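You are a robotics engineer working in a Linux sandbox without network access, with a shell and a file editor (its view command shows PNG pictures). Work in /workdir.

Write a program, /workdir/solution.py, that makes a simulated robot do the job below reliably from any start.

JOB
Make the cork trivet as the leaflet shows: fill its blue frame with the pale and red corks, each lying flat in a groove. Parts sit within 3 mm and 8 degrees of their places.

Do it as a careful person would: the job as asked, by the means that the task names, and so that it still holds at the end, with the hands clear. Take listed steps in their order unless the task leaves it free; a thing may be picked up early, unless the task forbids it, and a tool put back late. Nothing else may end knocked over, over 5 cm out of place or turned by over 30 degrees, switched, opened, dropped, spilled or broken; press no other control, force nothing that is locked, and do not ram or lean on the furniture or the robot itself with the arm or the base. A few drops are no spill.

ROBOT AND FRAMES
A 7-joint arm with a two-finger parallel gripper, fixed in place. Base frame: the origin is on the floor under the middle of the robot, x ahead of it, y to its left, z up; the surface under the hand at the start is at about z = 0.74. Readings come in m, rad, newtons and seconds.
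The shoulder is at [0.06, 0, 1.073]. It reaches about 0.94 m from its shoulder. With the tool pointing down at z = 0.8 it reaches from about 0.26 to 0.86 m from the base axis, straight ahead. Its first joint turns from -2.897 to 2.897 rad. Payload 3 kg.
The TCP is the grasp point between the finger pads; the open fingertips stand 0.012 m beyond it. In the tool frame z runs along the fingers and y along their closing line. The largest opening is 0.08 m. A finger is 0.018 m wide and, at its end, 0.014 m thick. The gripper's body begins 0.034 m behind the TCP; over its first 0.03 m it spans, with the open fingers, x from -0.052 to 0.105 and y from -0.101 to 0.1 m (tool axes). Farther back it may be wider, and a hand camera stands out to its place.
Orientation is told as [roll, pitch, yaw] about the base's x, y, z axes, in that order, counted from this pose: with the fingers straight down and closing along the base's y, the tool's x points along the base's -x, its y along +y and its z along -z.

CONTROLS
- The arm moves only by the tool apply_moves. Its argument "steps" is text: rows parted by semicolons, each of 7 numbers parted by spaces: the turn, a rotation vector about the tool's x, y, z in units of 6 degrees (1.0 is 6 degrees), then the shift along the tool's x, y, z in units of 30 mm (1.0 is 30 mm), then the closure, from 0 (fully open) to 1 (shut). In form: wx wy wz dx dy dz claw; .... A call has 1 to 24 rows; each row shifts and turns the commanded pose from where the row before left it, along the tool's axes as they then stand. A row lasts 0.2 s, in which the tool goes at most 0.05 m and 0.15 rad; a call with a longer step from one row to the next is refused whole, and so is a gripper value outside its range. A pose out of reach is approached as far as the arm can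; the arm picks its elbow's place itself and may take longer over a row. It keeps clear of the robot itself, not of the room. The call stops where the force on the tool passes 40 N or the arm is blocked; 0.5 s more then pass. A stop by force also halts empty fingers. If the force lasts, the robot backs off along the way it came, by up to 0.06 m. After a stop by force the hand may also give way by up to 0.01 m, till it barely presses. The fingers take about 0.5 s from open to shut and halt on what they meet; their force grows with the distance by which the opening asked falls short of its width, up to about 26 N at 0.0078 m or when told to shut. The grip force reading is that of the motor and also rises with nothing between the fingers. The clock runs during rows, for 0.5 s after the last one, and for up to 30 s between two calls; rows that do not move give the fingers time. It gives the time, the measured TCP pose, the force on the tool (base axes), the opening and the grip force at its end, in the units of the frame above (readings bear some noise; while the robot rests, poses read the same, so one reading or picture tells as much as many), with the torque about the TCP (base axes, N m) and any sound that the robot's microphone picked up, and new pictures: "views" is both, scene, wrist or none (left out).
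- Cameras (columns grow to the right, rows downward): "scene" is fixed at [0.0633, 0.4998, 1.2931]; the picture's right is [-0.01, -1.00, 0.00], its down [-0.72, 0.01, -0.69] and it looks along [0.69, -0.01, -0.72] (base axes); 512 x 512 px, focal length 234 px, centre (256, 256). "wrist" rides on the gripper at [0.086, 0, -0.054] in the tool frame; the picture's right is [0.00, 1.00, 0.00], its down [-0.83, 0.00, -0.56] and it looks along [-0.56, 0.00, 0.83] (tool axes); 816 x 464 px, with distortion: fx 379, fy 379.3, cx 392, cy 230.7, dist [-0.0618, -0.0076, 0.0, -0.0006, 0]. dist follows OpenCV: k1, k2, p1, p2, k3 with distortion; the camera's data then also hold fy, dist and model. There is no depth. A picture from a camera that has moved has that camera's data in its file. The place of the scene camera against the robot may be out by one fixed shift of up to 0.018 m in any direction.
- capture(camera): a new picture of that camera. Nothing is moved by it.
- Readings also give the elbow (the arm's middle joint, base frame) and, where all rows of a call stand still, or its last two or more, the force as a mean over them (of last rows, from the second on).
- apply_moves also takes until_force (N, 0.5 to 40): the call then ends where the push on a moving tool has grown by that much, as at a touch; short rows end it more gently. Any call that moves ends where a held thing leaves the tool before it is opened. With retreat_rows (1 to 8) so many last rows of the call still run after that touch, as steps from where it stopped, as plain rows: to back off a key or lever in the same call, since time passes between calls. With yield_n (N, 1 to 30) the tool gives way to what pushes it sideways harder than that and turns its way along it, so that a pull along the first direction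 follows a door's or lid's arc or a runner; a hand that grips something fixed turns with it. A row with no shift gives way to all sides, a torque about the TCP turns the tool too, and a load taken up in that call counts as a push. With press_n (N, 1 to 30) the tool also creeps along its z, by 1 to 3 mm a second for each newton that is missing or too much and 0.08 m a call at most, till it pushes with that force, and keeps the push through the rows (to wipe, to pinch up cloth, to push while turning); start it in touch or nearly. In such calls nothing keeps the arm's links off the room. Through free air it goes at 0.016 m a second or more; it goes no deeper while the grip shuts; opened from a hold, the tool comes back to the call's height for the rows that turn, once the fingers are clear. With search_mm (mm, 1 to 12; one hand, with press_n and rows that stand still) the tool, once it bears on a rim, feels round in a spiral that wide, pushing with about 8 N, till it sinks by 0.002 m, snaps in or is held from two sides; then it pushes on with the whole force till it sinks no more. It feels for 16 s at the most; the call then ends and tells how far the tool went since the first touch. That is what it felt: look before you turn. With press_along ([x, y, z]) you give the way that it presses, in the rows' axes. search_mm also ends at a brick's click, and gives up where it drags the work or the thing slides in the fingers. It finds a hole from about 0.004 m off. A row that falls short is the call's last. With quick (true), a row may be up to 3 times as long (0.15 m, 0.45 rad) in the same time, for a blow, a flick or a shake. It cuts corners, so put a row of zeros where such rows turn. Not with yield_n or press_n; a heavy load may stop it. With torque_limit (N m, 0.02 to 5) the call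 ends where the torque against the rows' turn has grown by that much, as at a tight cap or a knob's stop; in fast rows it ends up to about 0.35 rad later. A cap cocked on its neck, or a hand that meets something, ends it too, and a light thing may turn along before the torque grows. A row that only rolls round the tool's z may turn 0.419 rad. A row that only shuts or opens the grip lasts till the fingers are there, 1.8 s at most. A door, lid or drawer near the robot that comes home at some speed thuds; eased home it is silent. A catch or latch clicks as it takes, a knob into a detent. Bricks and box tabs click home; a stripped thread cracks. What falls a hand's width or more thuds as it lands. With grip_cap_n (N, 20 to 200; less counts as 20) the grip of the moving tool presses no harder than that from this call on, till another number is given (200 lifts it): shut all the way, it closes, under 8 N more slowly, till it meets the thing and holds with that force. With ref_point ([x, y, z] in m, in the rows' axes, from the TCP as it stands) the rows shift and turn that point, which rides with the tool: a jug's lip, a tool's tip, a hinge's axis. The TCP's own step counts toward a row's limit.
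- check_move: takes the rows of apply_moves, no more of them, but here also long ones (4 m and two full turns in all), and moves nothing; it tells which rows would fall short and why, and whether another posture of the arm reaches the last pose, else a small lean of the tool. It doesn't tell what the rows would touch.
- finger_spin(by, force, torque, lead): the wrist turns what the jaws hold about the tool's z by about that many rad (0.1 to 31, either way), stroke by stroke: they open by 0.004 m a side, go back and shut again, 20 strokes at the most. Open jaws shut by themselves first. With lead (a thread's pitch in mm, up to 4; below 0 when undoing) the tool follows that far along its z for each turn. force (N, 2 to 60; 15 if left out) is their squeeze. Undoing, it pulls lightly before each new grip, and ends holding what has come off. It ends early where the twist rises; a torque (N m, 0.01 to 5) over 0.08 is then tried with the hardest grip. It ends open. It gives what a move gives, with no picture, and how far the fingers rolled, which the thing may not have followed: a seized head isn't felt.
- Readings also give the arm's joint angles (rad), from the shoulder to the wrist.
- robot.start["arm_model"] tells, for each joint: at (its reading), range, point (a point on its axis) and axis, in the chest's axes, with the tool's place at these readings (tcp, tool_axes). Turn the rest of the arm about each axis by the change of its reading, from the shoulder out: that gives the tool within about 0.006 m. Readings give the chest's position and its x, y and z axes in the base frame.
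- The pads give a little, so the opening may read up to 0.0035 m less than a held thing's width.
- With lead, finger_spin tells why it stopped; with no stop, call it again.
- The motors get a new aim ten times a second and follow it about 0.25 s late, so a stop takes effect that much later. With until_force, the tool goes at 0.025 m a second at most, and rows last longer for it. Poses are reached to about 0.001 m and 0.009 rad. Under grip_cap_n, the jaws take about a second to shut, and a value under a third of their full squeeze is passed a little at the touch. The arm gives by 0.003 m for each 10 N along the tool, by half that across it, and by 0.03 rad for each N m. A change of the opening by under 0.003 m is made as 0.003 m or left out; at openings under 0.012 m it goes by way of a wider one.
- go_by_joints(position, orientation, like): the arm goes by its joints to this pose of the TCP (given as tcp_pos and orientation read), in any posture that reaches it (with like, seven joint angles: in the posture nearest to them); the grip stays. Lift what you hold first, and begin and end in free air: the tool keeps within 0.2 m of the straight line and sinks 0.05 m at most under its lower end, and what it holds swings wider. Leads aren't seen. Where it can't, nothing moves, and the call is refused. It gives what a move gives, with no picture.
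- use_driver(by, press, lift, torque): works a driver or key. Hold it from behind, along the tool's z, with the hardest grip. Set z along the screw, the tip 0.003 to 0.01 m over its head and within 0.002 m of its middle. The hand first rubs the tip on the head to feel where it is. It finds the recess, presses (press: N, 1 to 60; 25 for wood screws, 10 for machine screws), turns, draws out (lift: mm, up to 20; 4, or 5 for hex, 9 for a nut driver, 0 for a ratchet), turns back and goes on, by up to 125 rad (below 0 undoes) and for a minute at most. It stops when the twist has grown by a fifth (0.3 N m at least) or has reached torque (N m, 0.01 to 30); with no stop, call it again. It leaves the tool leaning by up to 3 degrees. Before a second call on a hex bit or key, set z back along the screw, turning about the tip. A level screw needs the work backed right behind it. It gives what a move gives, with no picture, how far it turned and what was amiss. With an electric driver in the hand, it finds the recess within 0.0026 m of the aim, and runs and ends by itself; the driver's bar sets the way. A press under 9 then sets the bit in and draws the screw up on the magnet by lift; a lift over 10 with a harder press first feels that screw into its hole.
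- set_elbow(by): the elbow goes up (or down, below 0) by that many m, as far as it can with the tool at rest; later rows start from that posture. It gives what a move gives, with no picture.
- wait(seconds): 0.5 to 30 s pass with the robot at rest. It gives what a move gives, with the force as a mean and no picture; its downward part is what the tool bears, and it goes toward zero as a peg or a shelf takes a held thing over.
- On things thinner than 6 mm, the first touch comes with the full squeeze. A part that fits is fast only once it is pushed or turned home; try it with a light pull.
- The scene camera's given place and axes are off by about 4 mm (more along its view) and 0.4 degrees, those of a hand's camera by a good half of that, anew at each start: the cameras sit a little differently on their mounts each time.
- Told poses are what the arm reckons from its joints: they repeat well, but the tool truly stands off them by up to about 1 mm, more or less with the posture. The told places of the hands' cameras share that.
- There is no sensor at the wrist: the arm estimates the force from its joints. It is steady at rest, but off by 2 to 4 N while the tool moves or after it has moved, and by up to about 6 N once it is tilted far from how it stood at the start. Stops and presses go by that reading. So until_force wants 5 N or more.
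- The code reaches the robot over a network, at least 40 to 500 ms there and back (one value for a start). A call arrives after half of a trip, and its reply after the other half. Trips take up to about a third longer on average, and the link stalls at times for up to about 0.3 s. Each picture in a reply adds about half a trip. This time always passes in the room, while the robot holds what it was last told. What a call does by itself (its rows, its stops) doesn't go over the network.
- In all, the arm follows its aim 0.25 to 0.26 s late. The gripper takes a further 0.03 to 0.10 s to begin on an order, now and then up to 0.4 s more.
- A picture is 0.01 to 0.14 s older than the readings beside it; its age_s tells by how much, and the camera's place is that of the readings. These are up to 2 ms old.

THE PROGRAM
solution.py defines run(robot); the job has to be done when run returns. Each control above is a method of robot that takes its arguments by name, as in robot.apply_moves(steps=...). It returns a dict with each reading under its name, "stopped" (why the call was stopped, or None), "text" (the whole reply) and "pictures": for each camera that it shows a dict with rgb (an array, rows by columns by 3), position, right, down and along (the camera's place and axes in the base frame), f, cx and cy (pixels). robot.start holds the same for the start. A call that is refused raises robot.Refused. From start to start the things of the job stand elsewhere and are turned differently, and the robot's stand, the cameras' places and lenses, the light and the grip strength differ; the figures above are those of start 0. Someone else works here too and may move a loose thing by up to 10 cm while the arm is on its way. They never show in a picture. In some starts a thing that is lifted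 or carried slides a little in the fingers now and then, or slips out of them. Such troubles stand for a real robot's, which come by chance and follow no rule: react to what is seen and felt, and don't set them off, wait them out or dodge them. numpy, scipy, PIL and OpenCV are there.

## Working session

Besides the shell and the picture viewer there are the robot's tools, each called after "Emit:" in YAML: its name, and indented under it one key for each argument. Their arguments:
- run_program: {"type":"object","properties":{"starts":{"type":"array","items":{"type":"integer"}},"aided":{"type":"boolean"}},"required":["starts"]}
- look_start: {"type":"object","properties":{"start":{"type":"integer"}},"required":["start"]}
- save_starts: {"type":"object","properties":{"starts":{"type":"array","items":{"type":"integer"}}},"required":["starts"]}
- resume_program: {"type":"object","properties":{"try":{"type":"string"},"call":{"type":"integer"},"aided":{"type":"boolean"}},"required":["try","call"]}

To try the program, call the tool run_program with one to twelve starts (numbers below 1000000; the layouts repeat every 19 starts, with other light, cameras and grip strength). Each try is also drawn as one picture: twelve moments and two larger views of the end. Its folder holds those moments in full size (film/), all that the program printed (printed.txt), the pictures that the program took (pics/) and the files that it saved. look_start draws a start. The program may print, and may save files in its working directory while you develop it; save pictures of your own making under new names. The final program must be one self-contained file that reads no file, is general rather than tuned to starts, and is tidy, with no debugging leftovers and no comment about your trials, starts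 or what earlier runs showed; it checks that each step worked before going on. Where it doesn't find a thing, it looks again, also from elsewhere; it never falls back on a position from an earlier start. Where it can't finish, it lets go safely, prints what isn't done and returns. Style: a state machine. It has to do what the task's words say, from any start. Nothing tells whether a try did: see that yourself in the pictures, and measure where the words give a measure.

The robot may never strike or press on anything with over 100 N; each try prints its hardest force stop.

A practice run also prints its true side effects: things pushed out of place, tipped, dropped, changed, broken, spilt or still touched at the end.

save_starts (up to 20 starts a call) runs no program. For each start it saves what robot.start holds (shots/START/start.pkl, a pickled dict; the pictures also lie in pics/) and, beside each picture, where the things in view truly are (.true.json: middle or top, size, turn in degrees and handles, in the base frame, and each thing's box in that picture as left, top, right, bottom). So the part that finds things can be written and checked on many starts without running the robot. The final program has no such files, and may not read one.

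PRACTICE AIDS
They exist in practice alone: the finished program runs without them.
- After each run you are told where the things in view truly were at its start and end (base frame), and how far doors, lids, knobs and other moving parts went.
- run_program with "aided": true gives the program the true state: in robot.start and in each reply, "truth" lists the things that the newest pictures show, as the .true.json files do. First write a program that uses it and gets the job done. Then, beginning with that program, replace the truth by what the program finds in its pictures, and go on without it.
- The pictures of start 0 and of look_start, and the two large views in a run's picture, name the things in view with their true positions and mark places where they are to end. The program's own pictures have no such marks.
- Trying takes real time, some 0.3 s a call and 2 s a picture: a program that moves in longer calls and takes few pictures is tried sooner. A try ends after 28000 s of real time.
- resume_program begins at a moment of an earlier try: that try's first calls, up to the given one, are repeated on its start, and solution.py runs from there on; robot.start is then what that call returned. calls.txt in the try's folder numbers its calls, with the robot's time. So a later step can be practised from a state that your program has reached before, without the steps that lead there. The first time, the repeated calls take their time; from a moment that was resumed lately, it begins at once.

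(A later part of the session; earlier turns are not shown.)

Emit:
run_program:
  starts: [20,22,24,28,32,33]
  aided: true

```text
start 20: the program ran to its end; ended at 816 s after 303 calls; force stops 0; side effects: none; picture: runs/017_start20/film.png
truly, at the start (base frame, m): trivet frame middle [0.545, 0.394, 0.75], turned 136.0 degrees; pale cork middle [0.709, 0.323, 0.751], turned 57.0 degrees; pale cork middle [0.61, 0.227, 0.751], turned 58.0 degrees; pale cork middle [0.379, 0.608, 0.751], turned -112.0 degrees; pale cork middle [0.57, 0.194, 0.751], turned -137.0 degrees; pale cork middle [0.476, 0.565, 0.751], turned -108.0 degrees; pale cork middle [0.694, 0.233, 0.751], turned 61.0 degrees; pale cork middle [0.864, 0.278, 0.751], turned 14.0 degrees; pale cork middle [0.667, 0.117, 0.751], turned -93.0 degrees; pale cork middle [0.849, 0.216, 0.751], turned 58.0 degrees; pale cork middle [0.359, 0.544, 0.751], turned -150.0 degrees; red cork middle [0.363, 0.714, 0.751], turned 61.0 degrees; red cork middle [0.42, 0.333, 0.751], turned -161.0 degrees; red cork middle [0.625, 0.283, 0.751], turned 64.0 degrees; red cork middle [0.375, 0.425, 0.751], turned -4.0 degrees; red cork middle [0.315, 0.642, 0.751], turned 43.0 degrees
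truly, at the end (base frame, m): trivet frame middle [0.545, 0.394, 0.75], turned 136.0 degrees; pale cork middle [0.538, 0.313, 0.758], turned 46.0 degrees; pale cork middle [0.534, 0.459, 0.758], turned -82.0 degrees; pale cork middle [0.553, 0.404, 0.758], turned -82.0 degrees; pale cork middle [0.555, 0.33, 0.758], turned -82.0 degrees; pale cork middle [0.463, 0.383, 0.758], turned -133.0 degrees; pale cork middle [0.627, 0.405, 0.758], turned 46.0 degrees; pale cork middle [0.481, 0.403, 0.758], turned -134.0 degrees; pale cork middle [0.609, 0.387, 0.758], turned 46.0 degrees; pale cork middle [0.536, 0.386, 0.758], turned -134.0 degrees; pale cork middle [0.551, 0.476, 0.758], turned -134.0 degrees; red cork middle [0.518, 0.349, 0.758], turned 136.0 degrees; red cork middle [0.571, 0.441, 0.758], turned 136.0 degrees; red cork middle [0.59, 0.423, 0.758], turned 136.0 degrees; red cork middle [0.516, 0.422, 0.758], turned 136.0 degrees; red cork middle [0.592, 0.35, 0.758], turned -81.0 degrees
[303] All corks lie in their grooves. | calls 303 cpu 169

start 22: the program ran to its end; ended at 525 s after 234 calls; force stops 0; side effects: none; picture: runs/017_start22/film.png
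truly, at the start (base frame, m): trivet frame middle [0.582, 0.238, 0.75], turned -33.0 degrees; pale cork middle [0.731, 0.175, 0.751], turned 24.0 degrees; pale cork middle [0.658, 0.075, 0.751], turned 63.0 degrees; pale cork middle [0.454, 0.474, 0.751], turned -98.0 degrees; pale cork middle [0.721, 0.042, 0.751], turned -131.0 degrees; pale cork middle [0.516, 0.397, 0.751], turned -144.0 degrees; pale cork middle [0.776, 0.071, 0.751], turned 56.0 degrees; pale cork middle [0.856, 0.056, 0.751], turned 28.0 degrees; pale cork middle [0.783, -0.07, 0.751], turned -138.0 degrees; pale cork middle [0.811, 0.007, 0.751], turned 20.0 degrees; pale cork middle [0.432, 0.412, 0.751], turned -163.0 degrees; red cork middle [0.384, 0.458, 0.751], turned 58.0 degrees; red cork middle [0.427, 0.284, 0.751], turned -160.0 degrees; red cork middle [0.711, 0.116, 0.751], turned 49.0 degrees; red cork middle [0.488, 0.351, 0.751], turned 43.0 degrees; red cork middle [0.334, 0.512, 0.751], turned 10.0 degrees
truly, at the end (base frame, m): trivet frame middle [0.582, 0.238, 0.75], turned -33.0 degrees; pale cork middle [0.56, 0.298, 0.758], turned -151.0 degrees; pale cork middle [0.517, 0.235, 0.758], turned -151.0 degrees; pale cork middle [0.59, 0.156, 0.758], turned -151.0 degrees; pale cork middle [0.576, 0.228, 0.758], turned 57.0 degrees; pale cork middle [0.574, 0.321, 0.758], turned -151.0 degrees; pale cork middle [0.661, 0.264, 0.758], turned -151.0 degrees; pale cork middle [0.605, 0.178, 0.758], turned -123.0 degrees; pale cork middle [0.589, 0.249, 0.758], turned -123.0 degrees; pale cork middle [0.647, 0.243, 0.758], turned -151.0 degrees; pale cork middle [0.504, 0.212, 0.758], turned -123.0 degrees; red cork middle [0.565, 0.187, 0.758], turned -33.0 degrees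; red cork middle [0.6, 0.289, 0.758], turned -33.0 degrees; red cork middle [0.621, 0.275, 0.758], turned -151.0 degrees; red cork middle [0.55, 0.26, 0.758], turned -33.0 degrees; red cork middle [0.614, 0.218, 0.758], turned 147.0 degrees
[234] All corks lie in their grooves. | calls 234 cpu 53

start 24: the program ran to its end; ended at 720 s after 295 calls; force stops 0; side effects: none; picture: runs/017_start24/film.png
truly, at the start (base frame, m): trivet frame middle [0.565, 0.267, 0.75], turned -152.0 degrees; pale cork middle [0.72, 0.198, 0.751], turned 52.0 degrees; pale cork middle [0.619, 0.099, 0.751], turned 64.0 degrees; pale cork middle [0.447, 0.504, 0.751], turned -126.0 degrees; pale cork middle [0.664, 0.035, 0.751], turned -100.0 degrees; pale cork middle [0.507, 0.459, 0.751], turned -134.0 degrees; pale cork middle [0.732, 0.114, 0.751], turned 28.0 degrees; pale cork middle [0.873, 0.132, 0.751], turned 45.0 degrees; pale cork middle [0.778, -0.036, 0.751], turned -126.0 degrees; pale cork middle [0.836, 0.038, 0.751], turned 5.0 degrees; pale cork middle [0.386, 0.47, 0.751], turned -151.0 degrees; red cork middle [0.334, 0.52, 0.751], turned 64.0 degrees; red cork middle [0.371, 0.337, 0.751], turned -156.0 degrees; red cork middle [0.671, 0.164, 0.751], turned 61.0 degrees; red cork middle [0.472, 0.388, 0.751], turned 0.0 degrees; red cork middle [0.463, 0.566, 0.751], turned 20.0 degrees
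truly, at the end (base frame, m): trivet frame middle [0.565, 0.267, 0.75], turned -152.0 degrees; pale cork middle [0.489, 0.3, 0.758], turned -74.0 degrees; pale cork middle [0.501, 0.277, 0.758], turned -62.0 degrees; pale cork middle [0.559, 0.278, 0.758], turned 105.0 degrees; pale cork middle [0.581, 0.348, 0.758], turned -62.0 degrees; pale cork middle [0.538, 0.209, 0.758], turned 118.0 degrees; pale cork middle [0.593, 0.325, 0.758], turned 121.0 degrees; pale cork middle [0.629, 0.256, 0.758], turned 118.0 degrees; pale cork middle [0.549, 0.186, 0.758], turned 119.0 degrees; pale cork middle [0.641, 0.234, 0.758], turned 118.0 degrees; pale cork middle [0.572, 0.256, 0.758], turned 84.0 degrees; red cork middle [0.531, 0.249, 0.758], turned 28.0 degrees; red cork middle [0.529, 0.307, 0.758], turned -152.0 degrees; red cork middle [0.577, 0.215, 0.758], turned 28.0 degrees; red cork middle [0.552, 0.319, 0.758], turned -154.0 degrees; red cork middle [0.601, 0.228, 0.758], turned -152.0 degrees
[295] All corks lie in their grooves. | calls 295 cpu 131

start 28: the program ran to its end; ended at 654 s after 250 calls; force stops 0; side effects: none; picture: runs/017_start28/film.png
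truly, at the start (base frame, m): trivet frame middle [0.547, 0.337, 0.75], turned -59.0 degrees; pale cork middle [0.721, 0.287, 0.751], turned 30.0 degrees; pale cork middle [0.603, 0.192, 0.751], turned 53.0 degrees; pale cork middle [0.435, 0.551, 0.751], turned -98.0 degrees; pale cork middle [0.683, 0.128, 0.751], turned -108.0 degrees; pale cork middle [0.504, 0.521, 0.751], turned -137.0 degrees; pale cork middle [0.717, 0.171, 0.751], turned 37.0 degrees; pale cork middle [0.888, 0.217, 0.751], turned 51.0 degrees; pale cork middle [0.736, 0.078, 0.751], turned -108.0 degrees; pale cork middle [0.823, 0.094, 0.751], turned 24.0 degrees; pale cork middle [0.4, 0.513, 0.751], turned -140.0 degrees; red cork middle [0.338, 0.559, 0.751], turned 95.0 degrees; red cork middle [0.406, 0.411, 0.751], turned -137.0 degrees; red cork middle [0.671, 0.245, 0.751], turned 52.0 degrees; red cork middle [0.469, 0.485, 0.751], turned 38.0 degrees; red cork middle [0.343, 0.668, 0.751], turned 23.0 degrees
truly, at the end (base frame, m): trivet frame middle [0.547, 0.337, 0.75], turned -59.0 degrees; pale cork middle [0.576, 0.414, 0.758], turned -149.0 degrees; pale cork middle [0.554, 0.401, 0.758], turned 31.0 degrees; pale cork middle [0.487, 0.362, 0.758], turned -149.0 degrees; pale cork middle [0.608, 0.312, 0.758], turned 31.0 degrees; pale cork middle [0.466, 0.349, 0.758], turned -150.0 degrees; pale cork middle [0.629, 0.325, 0.758], turned -120.0 degrees; pale cork middle [0.536, 0.33, 0.758], turned -149.0 degrees; pale cork middle [0.559, 0.344, 0.758], turned 31.0 degrees; pale cork middle [0.549, 0.46, 0.751], turned -100.0 degrees; red cork middle [0.567, 0.304, 0.758], turned -127.0 degrees; red cork middle [0.528, 0.371, 0.758], turned 121.0 degrees; red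 cork middle [0.599, 0.352, 0.758], turned -128.0 degrees; red cork middle [0.585, 0.375, 0.758], turned 121.0 degrees; red cork middle [0.343, 0.668, 0.751], turned 23.0 degrees; red cork middle [0.289, 0.626, 0.751], turned -118.0 degrees
    return umr_maximum(a, axis, None, out, keepdims, initial, where)
  File "solution.py", line 1955, in watchdog
    raise TimeoutError("watchdog")
TimeoutError: watchdog
 | calls 250 cpu 261

start 32: the program ran to its end; ended at 653 s after 268 calls; force stops 0; side effects: none; picture: runs/017_start32/film.png
truly, at the start (base frame, m): trivet frame middle [0.497, 0.368, 0.75], turned 53.0 degrees; pale cork middle [0.674, 0.325, 0.751], turned 41.0 degrees; pale cork middle [0.55, 0.215, 0.751], turned 71.0 degrees; pale cork middle [0.617, 0.183, 0.751], turned -129.0 degrees; pale cork middle [0.456, 0.535, 0.751], turned -111.0 degrees; pale cork middle [0.693, 0.187, 0.751], turned 49.0 degrees; pale cork middle [0.851, 0.288, 0.751], turned 39.0 degrees; pale cork middle [0.688, 0.121, 0.751], turned -104.0 degrees; pale cork middle [0.836, 0.234, 0.751], turned 38.0 degrees; red cork middle [0.284, 0.63, 0.751], turned 53.0 degrees; red cork middle [0.358, 0.462, 0.751], turned -132.0 degrees; red cork middle [0.604, 0.273, 0.751], turned 23.0 degrees; red cork middle [0.407, 0.5, 0.751], turned 12.0 degrees; red cork middle [0.763, 0.281, 0.751], turned 82.0 degrees; red cork middle [0.294, 0.465, 0.751], turned -138.0 degrees
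truly, at the end (base frame, m): trivet frame middle [0.497, 0.368, 0.75], turned 53.0 degrees; pale cork middle [0.497, 0.433, 0.758], turned 143.0 degrees; pale cork middle [0.559, 0.387, 0.758], turned -149.0 degrees; pale cork middle [0.435, 0.35, 0.758], turned 144.0 degrees; pale cork middle [0.518, 0.288, 0.758], turned -149.0 degrees; pale cork middle [0.58, 0.372, 0.758], turned -149.0 degrees; pale cork middle [0.497, 0.303, 0.758], turned -36.0 degrees; pale cork middle [0.415, 0.365, 0.758], turned 143.0 degrees; pale cork middle [0.486, 0.376, 0.758], turned -149.0 degrees; pale cork middle [0.476, 0.449, 0.758], turned 143.0 degrees; pale cork middle [0.507, 0.361, 0.758], turned -149.0 degrees; red cork middle [0.459, 0.317, 0.758], turned 53.0 degrees; red cork middle [0.546, 0.347, 0.758], turned 53.0 degrees; red cork middle [0.531, 0.327, 0.758], turned -126.0 degrees; red cork middle [0.52, 0.4, 0.758], turned -127.0 degrees; red cork middle [0.463, 0.41, 0.758], turned -127.0 degrees
[268] All corks lie in their grooves. | calls 268 cpu 59

start 33: the program ran to its end; ended at 685 s after 297 calls; force stops 0; side effects: none; picture: runs/017_start33/film.png
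truly, at the start (base frame, m): trivet frame middle [0.583, 0.292, 0.75], turned -34.0 degrees; pale cork middle [0.746, 0.257, 0.751], turned 25.0 degrees; pale cork middle [0.654, 0.16, 0.751], turned 90.0 degrees; pale cork middle [0.53, 0.608, 0.751], turned -139.0 degrees; pale cork middle [0.714, 0.094, 0.751], turned -109.0 degrees; pale cork middle [0.566, 0.532, 0.751], turned -123.0 degrees; pale cork middle [0.767, 0.125, 0.751], turned 55.0 degrees; pale cork middle [0.906, 0.142, 0.751], turned 42.0 degrees; pale cork middle [0.752, 0.014, 0.751], turned -122.0 degrees; pale cork middle [0.865, 0.109, 0.751], turned 30.0 degrees; pale cork middle [0.449, 0.538, 0.751], turned -137.0 degrees; red cork middle [0.398, 0.478, 0.751], turned 57.0 degrees; red cork middle [0.434, 0.395, 0.751], turned -154.0 degrees; red cork middle [0.726, 0.188, 0.751], turned 76.0 degrees; red cork middle [0.516, 0.496, 0.751], turned 13.0 degrees; red cork middle [0.356, 0.538, 0.751], turned 39.0 degrees
truly, at the end (base frame, m): trivet frame middle [0.583, 0.292, 0.75], turned -34.0 degrees; pale cork middle [0.505, 0.268, 0.758], turned 169.0 degrees; pale cork middle [0.662, 0.316, 0.758], turned 169.0 degrees; pale cork middle [0.563, 0.354, 0.758], turned 56.0 degrees; pale cork middle [0.59, 0.303, 0.758], turned 56.0 degrees; pale cork middle [0.604, 0.232, 0.758], turned 56.0 degrees; pale cork middle [0.648, 0.296, 0.758], turned 56.0 degrees; pale cork middle [0.589, 0.209, 0.758], turned 56.0 degrees; pale cork middle [0.576, 0.281, 0.758], turned -124.0 degrees; pale cork middle [0.519, 0.29, 0.758], turned -124.0 degrees; pale cork middle [0.577, 0.375, 0.758], turned 169.0 degrees; red cork middle [0.602, 0.342, 0.758], turned -34.0 degrees; red cork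 middle [0.622, 0.327, 0.758], turned 169.0 degrees; red cork middle [0.544, 0.257, 0.758], turned -34.0 degrees; red cork middle [0.636, 0.256, 0.758], turned 169.0 degrees; red cork middle [0.53, 0.328, 0.758], turned -34.0 degrees
[297] All corks lie in their grooves. | calls 297 cpu 71
```

```bash
cd /workdir; dev/odd.sh 017 | grep -v 'state roll\|\] roll\|state inspect\|inspect 3 \[\|All corks\|stray \w* False -\|state recover\|dropped'
```

```text
== 017_start20
[15] FAULT drop [0.499 0.495 0.807] 20
[37] FAULT drop [0.544 0.383 0.807] -74
[43] groove 14 False 0.55 23.0 23.6 False
[43] stray pale True 0.94 (array([0.5511, 0.3379, 0.764 ]), 19)
[43] state shove
[51] groove 14 False 0.98 22.5 11.2 False
[51] state shove
[59] groove 14 False 0.82 19.1 5.2 False
[84] FAULT drop [0.608 0.386 0.807] -30
[90] stray pale True 0.92 (array([0.6416, 0.3554, 0.7625]), 39)
[95] state put_aside
[99] state shove
[107] stray pale True 0.92 (array([0.649 , 0.3529, 0.7594]), 31)
[107] state shove
[131] FAULT drop [0.595 0.392 0.799] -44
[137] groove 10 False 0.23 24.6 37.2 False
[137] stray pale True 0.63 (array([0.6509, 0.3482, 0.7526]), 5)
[137] stray red True 0.89 (array([0.6009, 0.3528, 0.7681]), 24)
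[142] state put_aside
[159] grip sides red [0.3779 0.4008 0.751 ] [86.  0.  0.] moved [  3.4 -24.7   0. ] 7.9 6.5
[160] grip sides red [0.3834 0.3719 0.751 ] [86.  0.  0.] moved [  5.6 -28.9   0. ] 8.0 1.3
[175] aim (array([ 2.7, -0.8, -2.5]), (0.3))
[185] FAULT drop [0.656 0.317 0.807] 52
[254] lay 6 stopped in row 7: the held thing left the tool; the commanded pose is now the measured one 0.8 [ 0.1 -0.2  3.9]
[254] INTERRUPTED the cork is gone
[260] groove 13 False 0.86 19.4 0.4 False
== 017_start22
[60] FAULT drop [0.57  0.306 0.807] -33
[76] GONE [ 0.6295 -0.0032  0.751 ]
[91] aim (array([ 0.9, -0.2, -2.5]), (0.1))
[119] FAULT drop [0.648 0.2   0.807] -6
[125] stray red True 0.82 (array([0.6722, 0.1915, 0.7524]), 0)
[151] FAULT drop [0.582 0.162 0.807] -18
[157] groove 15 False 0.05 16.8 3.0 False
[157] stray pale True 0.91 (array([0.6032, 0.1384, 0.771 ]), 1)
[157] stray red True 0.81 (array([0.6723, 0.1916, 0.752 ]), 0)
[162] state put_aside
[169] stray red True 0.82 (array([0.6724, 0.1915, 0.7525]), 1)
[188] check 0.81 23.9 14.2
[191] groove 13 False 0.91 19.6 2.7 False
[191] stray red True 0.81 (array([0.6721, 0.1911, 0.7519]), 0)
[209] check 0.75 23.6 14.6
[212] groove 15 False 0.85 19.1 1.8 False
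[212] stray red True 0.82 (array([0.6725, 0.191 , 0.752 ]), 0)
== 017_start24
[33] FAULT drop [0.589 0.312 0.799] -39
[39] groove 11 False 0.0 18.0 0.0 False
[39] stray pale True 0.88 (array([0.5985, 0.2801, 0.7682]), 0)
[44] state put_aside
[94] FAULT drop [0.66  0.19  0.807] 31
[116] FAULT drop [0.628 0.175 0.807] 29
[147] FAULT drop [0.456 0.292 0.807] 1
[178] FAULT drop [0.549 0.318 0.807] -31
[184] groove 4 True 0.67 17.7 0.5 False
[184] groove 5 True 0.6 17.7 1.2 False
[184] stray red True 0.27 (array([0.5333, 0.3221, 0.7773]), 8)
[189] state put_aside
[212] FAULT drop [0.553 0.195 0.799] -24
[218] groove 5 True 0.99 18.9 5.2 False
[218] groove 13 False 0.94 18.3 0.2 False
[229] grip ends pale [0.8717 0.1319 0.751 ] [45.  0. 22.] moved [-3.7 -1.9  0. ] 6.6 10.8
[272] frame [ 0.7 -0.4  0. ] -0.13 True
[272] state put_aside
== 017_start28
[15] FAULT drop [0.577 0.414 0.807] -18
[37] FAULT drop [0.563 0.363 0.807] -55
[43] groove 6 False 0.52 22.4 31.6 False
[43] stray pale True 0.92 (array([0.5675, 0.3347, 0.765 ]), 21)
[48] state put_aside
[107] FAULT drop [0.656 0.252 0.807] 46
[156] FAULT drop [0.63  0.258 0.807] 28
[196] FAULT drop [0.465 0.348 0.807] -18
[207] state put_aside
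[212] GONE [0.4118 0.2832 0.751 ]
Traceback (most recent call last):
  File "solution.py", line 1959, in run
    _real_run(Proxy())
    ~~~~~~~~~^^^^^^^^^
  File "solution.py", line 1921, in run
    Faulty(robot).run()
    ~~~~~~~~~~~~~~~~~^^
  File "solution.py", line 1352, in run
    state = state()
  File "solution.py", line 1618, in choose
    state = self.approach if self.grip else self.clearing(corks)
                                            ~~~~~~~~~~~~~^^^^^^^
  File "solution.py", line 1520, in clearing
    self.cork, self.stroke = cork, scene.best_rolling_stroke(cork, self.dice)
                                   ~~~~~~~~~~~~~~~~~~~~~~~~~^^^^^^^^^^^^^^^^^
  File "solution.py", line 1249, in best_rolling_stroke
    found = [max([values, *np.clip(values + changes, low, high)], key=worth) for values in found]
             ~~~^^^^^^^^^^^^^^^^^^^^^^^^^^^^^^^^^^^^^^^^^^^^^^^^^^^^^^^^^^^^
  File "solution.py", line 1242, in worth
    leeway = self.leeway(stroke, FULL_OPENING, things)
  File "solution.py", line 1192, in leeway
    leeway = min(leeway, *(self.finger_room(pose, opening, things) - 0.0015 for pose in poses))
  File "solution.py", line 1192, in <genexpr>
    leeway = min(leeway, *(self.finger_room(pose, opening, things) - 0.0015 for pose in poses))
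                           ~~~~~~~~~~~~~~~~^^^^^^^^^^^^^^^^^^^^^^^
  File "solution.py", line 1151, in finger_room
    distances.append(min(lowest, box_distance(local, boxes)) - extra)
                                 ~~~~~~~~~~~~^^^^^^^^^^^^^^
  File "solution.py", line 1095, in box_distance
    return float((np.linalg.norm(np.maximum(over, 0), axis=2) + np.minimum(over.max(2), 0)).min())
                                                                           ~~~~~~~~^^^
  File "solution.py", line 1955, in watchdog
    raise TimeoutError("watchdog")
TimeoutError: watchdog
== 017_start32
[15] FAULT drop [0.589 0.367 0.807] -8
[64] FAULT drop [0.546 0.316 0.807] -12
[70] stray red True 0.87 (array([0.5765, 0.3002, 0.7596]), 32)
[75] state put_aside
[98] lay 3 TOUCH 0.8 [ 0.5 -0.2  3. ]
[115] aim (array([ 0.7, -0.1, -2.1]), (0.2))
[125] FAULT drop [0.492 0.425 0.807] -40
[131] groove 12 False 0.0 18.0 0.0 False
[131] stray red True 0.91 (array([0.4897, 0.4609, 0.7691]), 7)
[136] state put_aside
[168] FAULT drop [0.391 0.439 0.807] 45
[201] check 0.81 23.8 13.5
[204] groove 12 False 1.0 18.5 0.7 False
[240] FAULT drop [0.417 0.459 0.807] 37
== 017_start33
[60] FAULT drop [0.664 0.265 0.799] 0
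[91] FAULT drop [0.607 0.234 0.807] -30
[97] stray pale True 0.85 (array([0.6355, 0.1932, 0.7608]), 36)
[102] state put_aside
[118] check 0.95 23.3 7.8
[121] groove 7 False 0.96 18.7 2.6 False
[128] FAULT drop [0.527 0.361 0.807] 3
[168] FAULT drop [0.497 0.345 0.807] 18
[199] lay 6 TOUCH 0.8 [0.8 0.  3.4]
[206] state put_aside
[224] state put_aside
[255] state put_aside
[266] FAULT drop [0.596 0.23  0.807] -36
[272] groove 15 True 0.61 18.7 0.7 False
[272] stray red True 0.89 (array([0.6069, 0.2127, 0.7764]), 5)
[277] state put_aside
```

```bash
cd /workdir; ls; wc -l src/*; cat runs/017_start28/trace.txt | tail -80
```

```text
dev
my
pics
runs
shots
solution.py
src
start0
   59 src/10_head.py
  131 src/20_view.py
  161 src/30_frame.py
   83 src/35_camera.py
  145 src/40_room.py
  213 src/50_corks.py
   98 src/55_block.py
  129 src/60_arm.py
  289 src/70_plan.py
  533 src/80_job.py
 1841 total
[212] state approach
[213] grip ends pale [0.4293 0.4797 0.751 ] [78.  0.  0.] moved [-1.3  1.   0. ] 6.4 14.5
[213] state grasp
[216] gap 0.0462
[217] state carry
[218] state aim
[218] aim (array([ 0.6, -0.2,  0.5]), np.float64(0.2))
[218] frame [1.  0.4 0. ] -0.11 False
[218] state lay
[219] lay 6 None 0.8 [-0.1 -0.4 -0.1]
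[221] state check
[221] frame [1.2 0.1 0. ] -0.07 False
[221] check 1.0 19.2 0.2
[221] state choose
[221] state roll
[222] roll [0.8886 0.2177 0.751 ] [ 18. -12.  29.] 10.5
[225] state choose
[225] state approach
[226] grip ends pale [0.8801 0.2067 0.751 ] [51.  0. 22.] moved [-0.4 -0.7  0. ] 6.4 3.7
[226] state grasp
[229] gap 0.0465
[230] state carry
[231] state aim
[231] aim (array([ 0.5, -0.2, -0.6]), np.float64(0.1))
[231] frame [ 1.  -0.2  0. ] -0.07 False
[231] state lay
[232] lay 6 None 0.8 [-0.5 -0.  -0.4]
[234] state check
[234] frame [ 0.8 -0.   0. ] -0.07 False
[234] check 0.94 19.3 0.0
[234] state choose
[234] state roll
[235] roll [0.5624 0.4979 0.751 ] [45.  7. 29.] 6.1
[238] state choose
[238] state roll
[239] roll [0.5597 0.4881 0.751 ] [46.  9. 29.] 10.5
[242] state choose
[242] state roll
[243] roll [0.557  0.4779 0.751 ] [44. 11. 24.] 11.9
[246] state choose
[246] state roll
[247] roll [0.5521 0.4648 0.751 ] [44. 10. 10.] 9.5
[250] state choose
Traceback (most recent call last):
  File "solution.py", line 1959, in run
    _real_run(Proxy())
    ~~~~~~~~~^^^^^^^^^
  File "solution.py", line 1921, in run
    Faulty(robot).run()
    ~~~~~~~~~~~~~~~~~^^
  File "solution.py", line 1352, in run
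    state = state()
  File "solution.py", line 1618, in choose
    state = self.approach if self.grip else self.clearing(corks)
                                            ~~~~~~~~~~~~~^^^^^^^
  File "solution.py", line 1520, in clearing
    self.cork, self.stroke = cork, scene.best_rolling_stroke(cork, self.dice)
                                   ~~~~~~~~~~~~~~~~~~~~~~~~~^^^^^^^^^^^^^^^^^
  File "solution.py", line 1249, in best_rolling_stroke
    found = [max([values, *np.clip(values + changes, low, high)], key=worth) for values in found]
             ~~~^^^^^^^^^^^^^^^^^^^^^^^^^^^^^^^^^^^^^^^^^^^^^^^^^^^^^^^^^^^^
  File "solution.py", line 1242, in worth
    leeway = self.leeway(stroke, FULL_OPENING, things)
  File "solution.py", line 1192, in leeway
    leeway = min(leeway, *(self.finger_room(pose, opening, things) - 0.0015 for pose in poses))
  File "solution.py", line 1192, in <genexpr>
    leeway = min(leeway, *(self.finger_room(pose, opening, things) - 0.0015 for pose in poses))
                           ~~~~~~~~~~~~~~~~^^^^^^^^^^^^^^^^^^^^^^^
  File "solution.py", line 1151, in finger_room
    distances.append(min(lowest, box_distance(local, boxes)) - extra)
                                 ~~~~~~~~~~~~^^^^^^^^^^^^^^
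  File "solution.py", line 1095, in box_distance
    return float((np.linalg.norm(np.maximum(over, 0), axis=2) + np.minimum(over.max(2), 0)).min())
                                                                           ~~~~~~~~^^^
  File "solution.py", line 1955, in watchdog
    raise TimeoutError("watchdog")
TimeoutError: watchdog
```

```bash
cd /workdir; cat src/10_head* src/70_plan*
```

```text
"""Make the cork trivet: lay ten pale and eight red corks in the blue frame, in the leaflet's order.

The program is a state machine (class Job).  Lengths are in metres, angles in radians, and places
in the robot's base frame unless a name says otherwise.
"""
import copy
import itertools
from collections import Counter
from dataclasses import dataclass, replace

import cv2
import numpy as np
from scipy.ndimage import gaussian_filter1d, map_coordinates
from scipy.optimize import least_squares
from scipy.spatial.transform import Rotation

# The parts
TABLE_Z = 0.74
CORK_RADIUS, CORK_LENGTH, CORK_CHAMFER = 0.011, 0.047, 0.0012
FRAME_HALF, FRAME_INNER_HALF, FRAME_HEIGHT = 0.0822, 0.0769, 0.020
CELL_PITCH, DIVIDER_HEIGHT, FLOOR_HEIGHT = 0.05175, 0.018, 0.007
LEAFLET_WIDTH, LEAFLET_HEIGHT = 0.42, 0.297
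PALE, RED, BLUE = "pale", "red", "blue"

# The hand
FULL_OPENING, TIP_BEYOND_TCP = 0.08, 0.012
FINGERS_DOWN = np.diag([-1.0, 1.0, -1.0])
UP = np.array([0.0, 0.0, 1.0])


def unit(v):
    return v / np.linalg.norm(v, axis=-1, keepdims=True)


def heading(yaw):
    return np.array([np.cos(yaw), np.sin(yaw), 0.0])


def yaw_of(v):
    return float(np.arctan2(v[1], v[0]))


def about_z(yaw):
    return np.column_stack([heading(yaw), heading(yaw + np.pi / 2), UP])


def wrap(angle, period=2 * np.pi):
    return (angle + period / 2) % period - period / 2


def at_height(point, height):
    """The point over `point` that lies `height` above the table."""
    return np.array([point[0], point[1], TABLE_Z + height])


def measured_pose(reply):
    return np.array(reply["tcp_pos"], float), Rotation.from_euler("xyz", reply["orientation"]).as_matrix() @ FINGERS_DOWN


# ----------------------------------------------------------------------------------- planning

BY_ENDS, BY_SIDES = "ends", "sides"
GRIP_WIDTH = {BY_ENDS: CORK_LENGTH, BY_SIDES: 2 * CORK_RADIUS}
# How far the cork's axis lies beyond the fingertips.  Shallow grips let it sink into its groove
# while the fingers stay over its neighbours.
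GRIP_LEAD = {BY_ENDS: 0.005, BY_SIDES: -0.003}
GRIP_PLAY, RELEASE_PLAY = 0.010, 0.005
HOVER, CARRY_HEIGHT, SHOVE = 0.055, 0.050, 0.008

# The hand's body, the box and the camera on it, and the wrist, as (low, high) in tool axes.
BODY_BOXES = [((-0.022, -0.102, -0.100), (0.022, 0.102, -0.034)),
              ((-0.032, -0.070, -0.160), (0.032, 0.070, -0.064)),
              ((-0.053, -0.024, -0.095), (0.0, 0.024, -0.034)),
              ((0.0, -0.024, -0.125), (0.108, 0.024, -0.038)),
              ((-0.052, -0.052, -0.300), (0.052, 0.052, -0.100))]
WRIST_RADIUS = 0.08


@dataclass(eq=False)
class Groove:
    step: int
    colour: str
    x: float
    y: float
    filled: bool = False

    def cork(self, frame):
        """The cork as it is to lie here."""
        return lying_cork(self.colour, frame.to_world(np.array([self.x, self.y, 0])),
                          frame.yaw + (np.pi / 2 if self.colour == RED else 0), FLOOR_HEIGHT)


def leaflet_grooves():
    """The grooves in the order of the leaflet's steps: row by row from +y, pale before red."""
    cells = [(2, PALE, -1, 1), (2, PALE, 1, 1), (3, RED, 0, 1), (4, PALE, 0, 0), (5, RED, -1, 0), (5, RED, 1, 0),
             (6, PALE, -1, -1), (6, PALE, 1, -1), (7, RED, 0, -1)]
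    return [Groove(step, colour, (i + side * (colour == RED)) * CELL_PITCH, (j + side * (colour == PALE)) * CELL_PITCH)
            for step, colour, i, j in cells for side in (0.25, -0.25)]


@dataclass
class Grip:
    """A way to take a cork."""
    cork: Cork
    kind: str
    pose: Pose
    cost: float

    def opening(self):
        return GRIP_WIDTH[self.kind] + GRIP_PLAY

    def way_in(self):
        return [self.pose.backed(distance) for distance in (HOVER, 0.012, 0)]

    def held(self):
        """The cork in tool axes."""
        axes = self.pose.axes()
        return self.cork.carried(axes.T, -axes.T @ self.pose.position)

    def following(self, cork):
        """The same grip on the cork as it is now seen to lie."""
        turn = wrap(yaw_of(cork.axis) - yaw_of(self.cork.axis), np.pi) if cork.slope() < 1.0 else 0.0
        return replace(self, cork=cork, pose=replace(self.pose, yaw=self.pose.yaw + turn).placing(self.held().centre, cork.centre))

    def resembles(self, other):
        return np.linalg.norm(self.cork.centre - other.cork.centre) < 0.02 and abs(self.pose.angles() - other.pose.angles()).max() < 0.15


def box_distance(points, boxes):
    """Least distance of the points from the boxes."""
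    if not len(points):
        return np.inf
    low, high = np.array(boxes).transpose(1, 0, 2)[:, :, None]
    over = np.maximum(low - points, points - high)
    return float((np.linalg.norm(np.maximum(over, 0), axis=2) + np.minimum(over.max(2), 0)).min())


class Scene:
    """What is known to stand on the table, and which poses and paths keep clear of it."""

    def __init__(self, arm, frame, leaflet, table):
        self.arm, self.frame, self.leaflet, self.table = arm, frame, leaflet, table
        self.leaflet_points = leaflet.solid()
        self.grooves = leaflet_grooves()
        self.loose = []

    def seated(self):
        return [groove.cork(self.frame) for groove in self.grooves if groove.filled]

    def astray(self):
        """The loose corks that lie in the frame, on it or against it."""
        return [cork for cork in self.loose if cork.raised() and self.frame.distance(cork.centre) < CORK_LENGTH / 2]

    def propped(self):
        """The loose corks that are propped up in an open groove of their colour."""
        seats = [groove.cork(self.frame) for groove in self.grooves if not groove.filled]
        return [cork for cork in self.loose if cork.propped() and any(
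            seat.colour == cork.colour and np.linalg.norm(cork.centre - seat.centre) < 0.012 and abs(cork.axis @ seat.axis) > 0.92
            for seat in seats)]

    def small_things(self, without=()):
        """Points on the frame's top and on the corks."""
        spread = np.linspace(-FRAME_HALF, FRAME_HALF, 42)
        top = np.stack(np.meshgrid(spread, spread), -1).reshape(-1, 2)
        heights = np.where(abs(top).max(1) > FRAME_INNER_HALF - 0.004, FRAME_HEIGHT, DIVIDER_HEIGHT)
        corks = [cork.surface(9, 24) for cork in self.seated() + self.loose if cork not in without]
        return np.concatenate([self.frame.to_world(np.column_stack([top, heights])), *corks])

    def room(self, pose):
        """Distance of the hand and the wrist from the leaflet, the wall and the next tables' things."""
        axes, wrist = pose.axes(), self.arm.wrist(pose)[0]
        boxes = BODY_BOXES + finger_boxes(FULL_OPENING)
        corners = np.concatenate([box_corners(*box) for box in boxes]) @ axes.T + pose.position
        back, left = self.table.to_local(corners).T
        beyond_ends = np.maximum(left - self.table.high[1], self.table.low[1] - left)[corners[:, 2] < TABLE_Z + 0.2]
        local = (self.leaflet_points - pose.position) @ axes
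        return min(box_distance(local[abs(local[:, :2]).max(1) < 0.15], boxes),
                   np.linalg.norm(self.leaflet_points - wrist, axis=1).min() - WRIST_RADIUS,
                   self.table.high[0] - max(back.max(), self.table.to_local(wrist)[0] + WRIST_RADIUS),
                   0.04 - beyond_ends.max(initial=-1))

    @staticmethod
    def finger_room(pose, gap, things):
        """Distance of the fingers from the table and the small things; the body counts 4 mm larger."""
        axes = pose.axes()
        local = (things - pose.position) @ axes
        local = local[abs(local).max(1) < 0.14]
        distances = []
        for boxes, extra in ((finger_boxes(gap), 0.0), (BODY_BOXES, 0.004)):
            lowest = (np.concatenate([box_corners(*box) for box in boxes]) @ axes[2]).min() + pose.position[2] - TABLE_Z
            distances.append(min(lowest, box_distance(local, boxes)) - extra)
        return min(distances)

    def allows(self, pose, margin=0.008):
        return self.arm.spare_reach(pose) > 0 and self.room(pose) > margin

    def paths(self, start, goal, via):
        """Ways to `goal`: straight, then along the table's front, then higher up with the hand upright."""
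        def drawn_back(pose, distance):
            beyond = self.table.to_local(pose.position)[0] - self.table.to_local(self.leaflet.foot)[0] + distance
            return self.arm.eased(pose.shifted(-max(beyond, 0) * heading(self.table.yaw)))

        def upright(pose):
            return self.arm.eased(Pose(pose.position, pose.yaw))

        ends = [(drawn_back(start, distance), drawn_back(goal, distance)) for distance in (0.06, 0.10, 0.14, 0.19)]
        yield [*via, goal]
        for first, last in ends:
            yield from ([first, *via, goal], [*via, last, goal], [first, *via, last, goal])
        for lift, (first, last) in itertools.product((0.0, 0.03, 0.10, 0.25), ends):
            level = max(start.position[2], goal.position[2]) + lift
            up, out, back, over = (pose.shifted(UP * (level - pose.position[2])) for pose in (start, first, last, goal))
            yield [up, out, upright(out), upright(back), back, over, goal]

    def route(self, start, goal, via=()):
        """The first clear way to `goal`, or None."""
        things, gap = self.small_things(), self.arm.gap()
        margin = min(0.009, self.room(start), self.room(goal)) - 0.001
        play = min(0.011, self.finger_room(start, gap, things), self.finger_room(goal, gap, things)) - 0.001
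        slack = min(0.001, self.arm.spare_reach(start), self.arm.spare_reach(goal)) - 0.001
        for path in self.paths(start, goal, via):
            poses = (pose for a, b in zip([start, *path], path) for pose in a.steps_to(b, 0.02, 0.15))
            if all(self.arm.spare_reach(pose) > slack and self.room(pose) > margin and self.finger_room(pose, gap, things) > play
                   for pose in poses):
                return path
        return None

    def leeway(self, poses, opening, things):
        """By how much the poses are within reach and clear of all else, beyond the least that is safe."""
        leeway = min(self.arm.spare_reach(pose) for pose in poses)
        if leeway > -0.02:
            leeway = min(leeway, *(self.finger_room(pose, opening, things) - 0.0015 for pose in poses))
        if leeway > -0.02:
            leeway = min(leeway, *(self.room(pose) - 0.007 for pose in poses))
        return leeway

    def grips(self, cork, leaning=False):
        """The free grips by the ends or by the sides; with `leaning`, by the sides with the hand leaning along the cork."""
        things, slope = self.small_things([cork]), np.arcsin(cork.axis[2])
        for flip in (0, 1) if cork.slope() < 0.8 else ():
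            yaw, rise = yaw_of(cork.axis) + flip * np.pi, slope * (1 - 2 * flip)
            if leaning:
                ways = [(BY_SIDES, offset, yaw, 0.0, pitch, abs(pitch) + 50 * abs(offset))
                        for pitch in np.radians([0, 12, -12, 22, -22, -32, -42]) for offset in (0, 0.012, -0.012)]
            else:
                ways = [(BY_ENDS, 0, yaw - np.pi / 2, rise, pitch, abs(pitch)) for pitch in np.radians([0, 12, -12, 22, -22, -32, -42])]
                ways += [(BY_SIDES, 0, yaw, roll, rise, 0.3 + 3 * abs(roll)) for roll in np.radians([0, 10, -10])]
            for kind, offset, *angles, cost in ways:
                pose = self.arm.unwound(Pose(cork.centre + offset * cork.axis, *angles).backed(TIP_BEYOND_TCP + GRIP_LEAD[kind]))
                grip = Grip(cork, kind, pose, cost + 0.1 * abs(self.arm.wrist(pose)[1]))
                leeway = self.leeway(grip.way_in(), grip.opening(), things)
                if leeway > 0.0005:
                    yield replace(grip, cost=grip.cost + 80 * max(0.0045 - leeway, 0) + 30 * max(0.02 - self.room(pose), 0))

    def rolling_stroke(self, cork, way, values):
        """Poses in which one open fingertip comes down on a cork's top, rolls it that way and rises.

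        `values` are the hand's yaw, roll and pitch, the finger's side, and its place along the cork.
        """
        *angles, side, along = values
        pose = self.arm.unwound(Pose(cork.centre, *angles))
        corners = box_corners(*finger_boxes(FULL_OPENING)[0]) * [1, np.copysign(1, side), 1]
        tip = np.average(corners, 0, np.exp(-corners @ pose.axes()[2] / 0.001))
        touch = pose.placing(tip, cork.centre + CORK_RADIUS * UP + along * cork.axis - 0.003 * way)
        return [touch.shifted(UP * 0.008).backed(0.035),
                *(touch.shifted(ahead * way + up * UP) for ahead, up in ((0, 0.008), (0, 0), (0.005, -0.003), (0.03, -0.003), (0.04, 0.012)))]

    def best_rolling_stroke(self, cork, dice):
        """The stroke with most leeway that rolls a cork towards free ground, found by refining random ones; or None."""
        spots = self.free_spots(cork.centre)
        if cork.raised() or not spots:
            return None
        way = unit(np.cross(UP, cork.axis))
        way *= np.sign(way @ (spots[0] - cork.centre))
        things = self.small_things([cork])
        things = things[np.linalg.norm(things - cork.centre, axis=1) < 0.2]
        yaw_now = self.arm.pose().yaw
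        low, high = np.array([yaw_now - 3.5, -0.25, -0.9, -1, -0.014]), np.array([yaw_now + 3.5, 0.25, 0.5, 1, 0.014])

        def worth(values):
            stroke = self.rolling_stroke(cork, way, values)
            leeway = self.leeway(stroke, FULL_OPENING, things)
            return (5 * min(leeway, 0.002) + min(leeway, 0.01) - 0.3 * abs(values[4])
                    - 0.002 * (abs(values[2]) + abs(stroke[0].yaw - yaw_now)))

        found = sorted(dice.uniform(low, high, (1200, 5)), key=worth)[-6:]
        for spread in np.geomspace(1.0, 0.1, 9):
            changes = spread * dice.normal(size=(15, 5)) * [0.2, 0.07, 0.12, 0, 0.005]
            found = [max([values, *np.clip(values + changes, low, high)], key=worth) for values in found]
        stroke = self.rolling_stroke(cork, way, max(found, key=worth))
        return stroke if self.leeway(stroke, FULL_OPENING, things) > -0.001 else None

    def shoves(self, cork):
        """Free strokes (start, end) of the shut fingertips that shift a cork a little, the most promising first."""
        things, surface = self.small_things([cork]), cork.surface(25, 36)
        near = np.concatenate([things, self.leaflet_points])
        downhill, strokes = yaw_of(cork.axis if cork.axis[2] < 0 else -cork.axis), []
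        for quarter in range(4):
            way = heading(downhill + quarter * np.pi / 2)
            gain = np.linalg.norm(near - cork.centre - 0.02 * way, axis=1).min() + (quarter == 0 and cork.slope() > 0.08)
            for depth, turn in itertools.product((0.009, 0.006, 0.004), range(4)):
                tip_z = surface[:, 2].max() - depth
                ahead = ((surface[surface[:, 2] > tip_z] - cork.centre) @ way).min() - (0.0145 if turn % 2 else 0.009)
                touch = at_height(cork.centre + ahead * way, tip_z + TIP_BEYOND_TCP - TABLE_Z)
                start, end = (self.arm.unwound(Pose(touch + along * way, yaw_of(way) + turn * np.pi / 2)) for along in (-0.006, SHOVE))
                if all(self.allows(pose) and self.finger_room(pose, 0.0, things) > 0.0012 for pose in (start.backed(0.04), start, end)):
                    strokes.append((gain, start, end))
                    break
        return [stroke[1:] for stroke in sorted(strokes, key=lambda stroke: -stroke[0])]

    def ways_to_lay(self, held, target):
        """Free poses that bring the cork `held` (in tool axes) to `target`, the most upright first."""
        below = unit(UP - held.axis[2] * held.axis)
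        in_tool = np.array([held.axis, below, np.cross(held.axis, below)])
        ways = []
        for sign, lean in itertools.product((1, -1), np.radians([0, 7, -7, 14, -14, 21, -21])):
            axis = sign * target.axis
            down = Rotation.from_rotvec(lean * axis).apply(-UP)
            axes = np.column_stack([axis, down, np.cross(axis, down)]) @ in_tool
            yaw, roll, pitch = Rotation.from_matrix(axes @ FINGERS_DOWN).as_euler("ZXY")
            pose = self.arm.unwound(Pose(target.centre, yaw, roll, -pitch).placing(held.centre, target.centre))
            if abs(roll) < 0.2 and all(self.allows(pose.shifted(UP * lift), 0.007) for lift in (0.002, HOVER + 0.015)):
                ways.append((abs(lean) + 0.03 * abs(self.arm.wrist(pose)[1]), pose))
        return [pose for _, pose in sorted(ways, key=lambda way: way[0])]

    def free_spots(self, near):
        """Places to put a cork down where any grip can take it again, the nearest first."""
        foot = self.table.to_local(self.leaflet.foot)[0]
        spots = np.array([self.table.to_world(back, left, CORK_RADIUS)
                          for back in np.arange(self.table.low[0] + 0.06, foot - 0.05, 0.015)
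                          for left in np.arange(self.table.low[1] + 0.12, self.table.high[1] - 0.12, 0.015)])
        free = self.frame.distance(spots) + 0.01
        for cork in self.loose:
            free = np.minimum(free, np.linalg.norm(spots - cork.centre, axis=1) - CORK_LENGTH / 2)
        costs = (np.linalg.norm(spots - near, axis=1) + 20 * np.maximum(0.06 - free, 0)
                 + 5 * np.maximum(self.table.to_local(spots)[:, 0] - foot + 0.125, 0)
                 + 5 * np.maximum(np.linalg.norm((spots - self.arm.shoulder)[:, :2], axis=1) - 0.72, 0))
        return [spots[k] for k in np.argsort(costs)[:60] if free[k] > 0.03]

    def lowest_release(self, pose, gap):
        """The pose, raised until the fingers clear the frame and the corks in it."""
        things = self.small_things()
        for lift in np.arange(0.0008, 0.04, 0.0005):
            if min(self.finger_room(pose.shifted(UP * lift), g, things) for g in (gap, gap + RELEASE_PLAY)) > 0.0012:
                break
        return pose.shifted(UP * lift)
```

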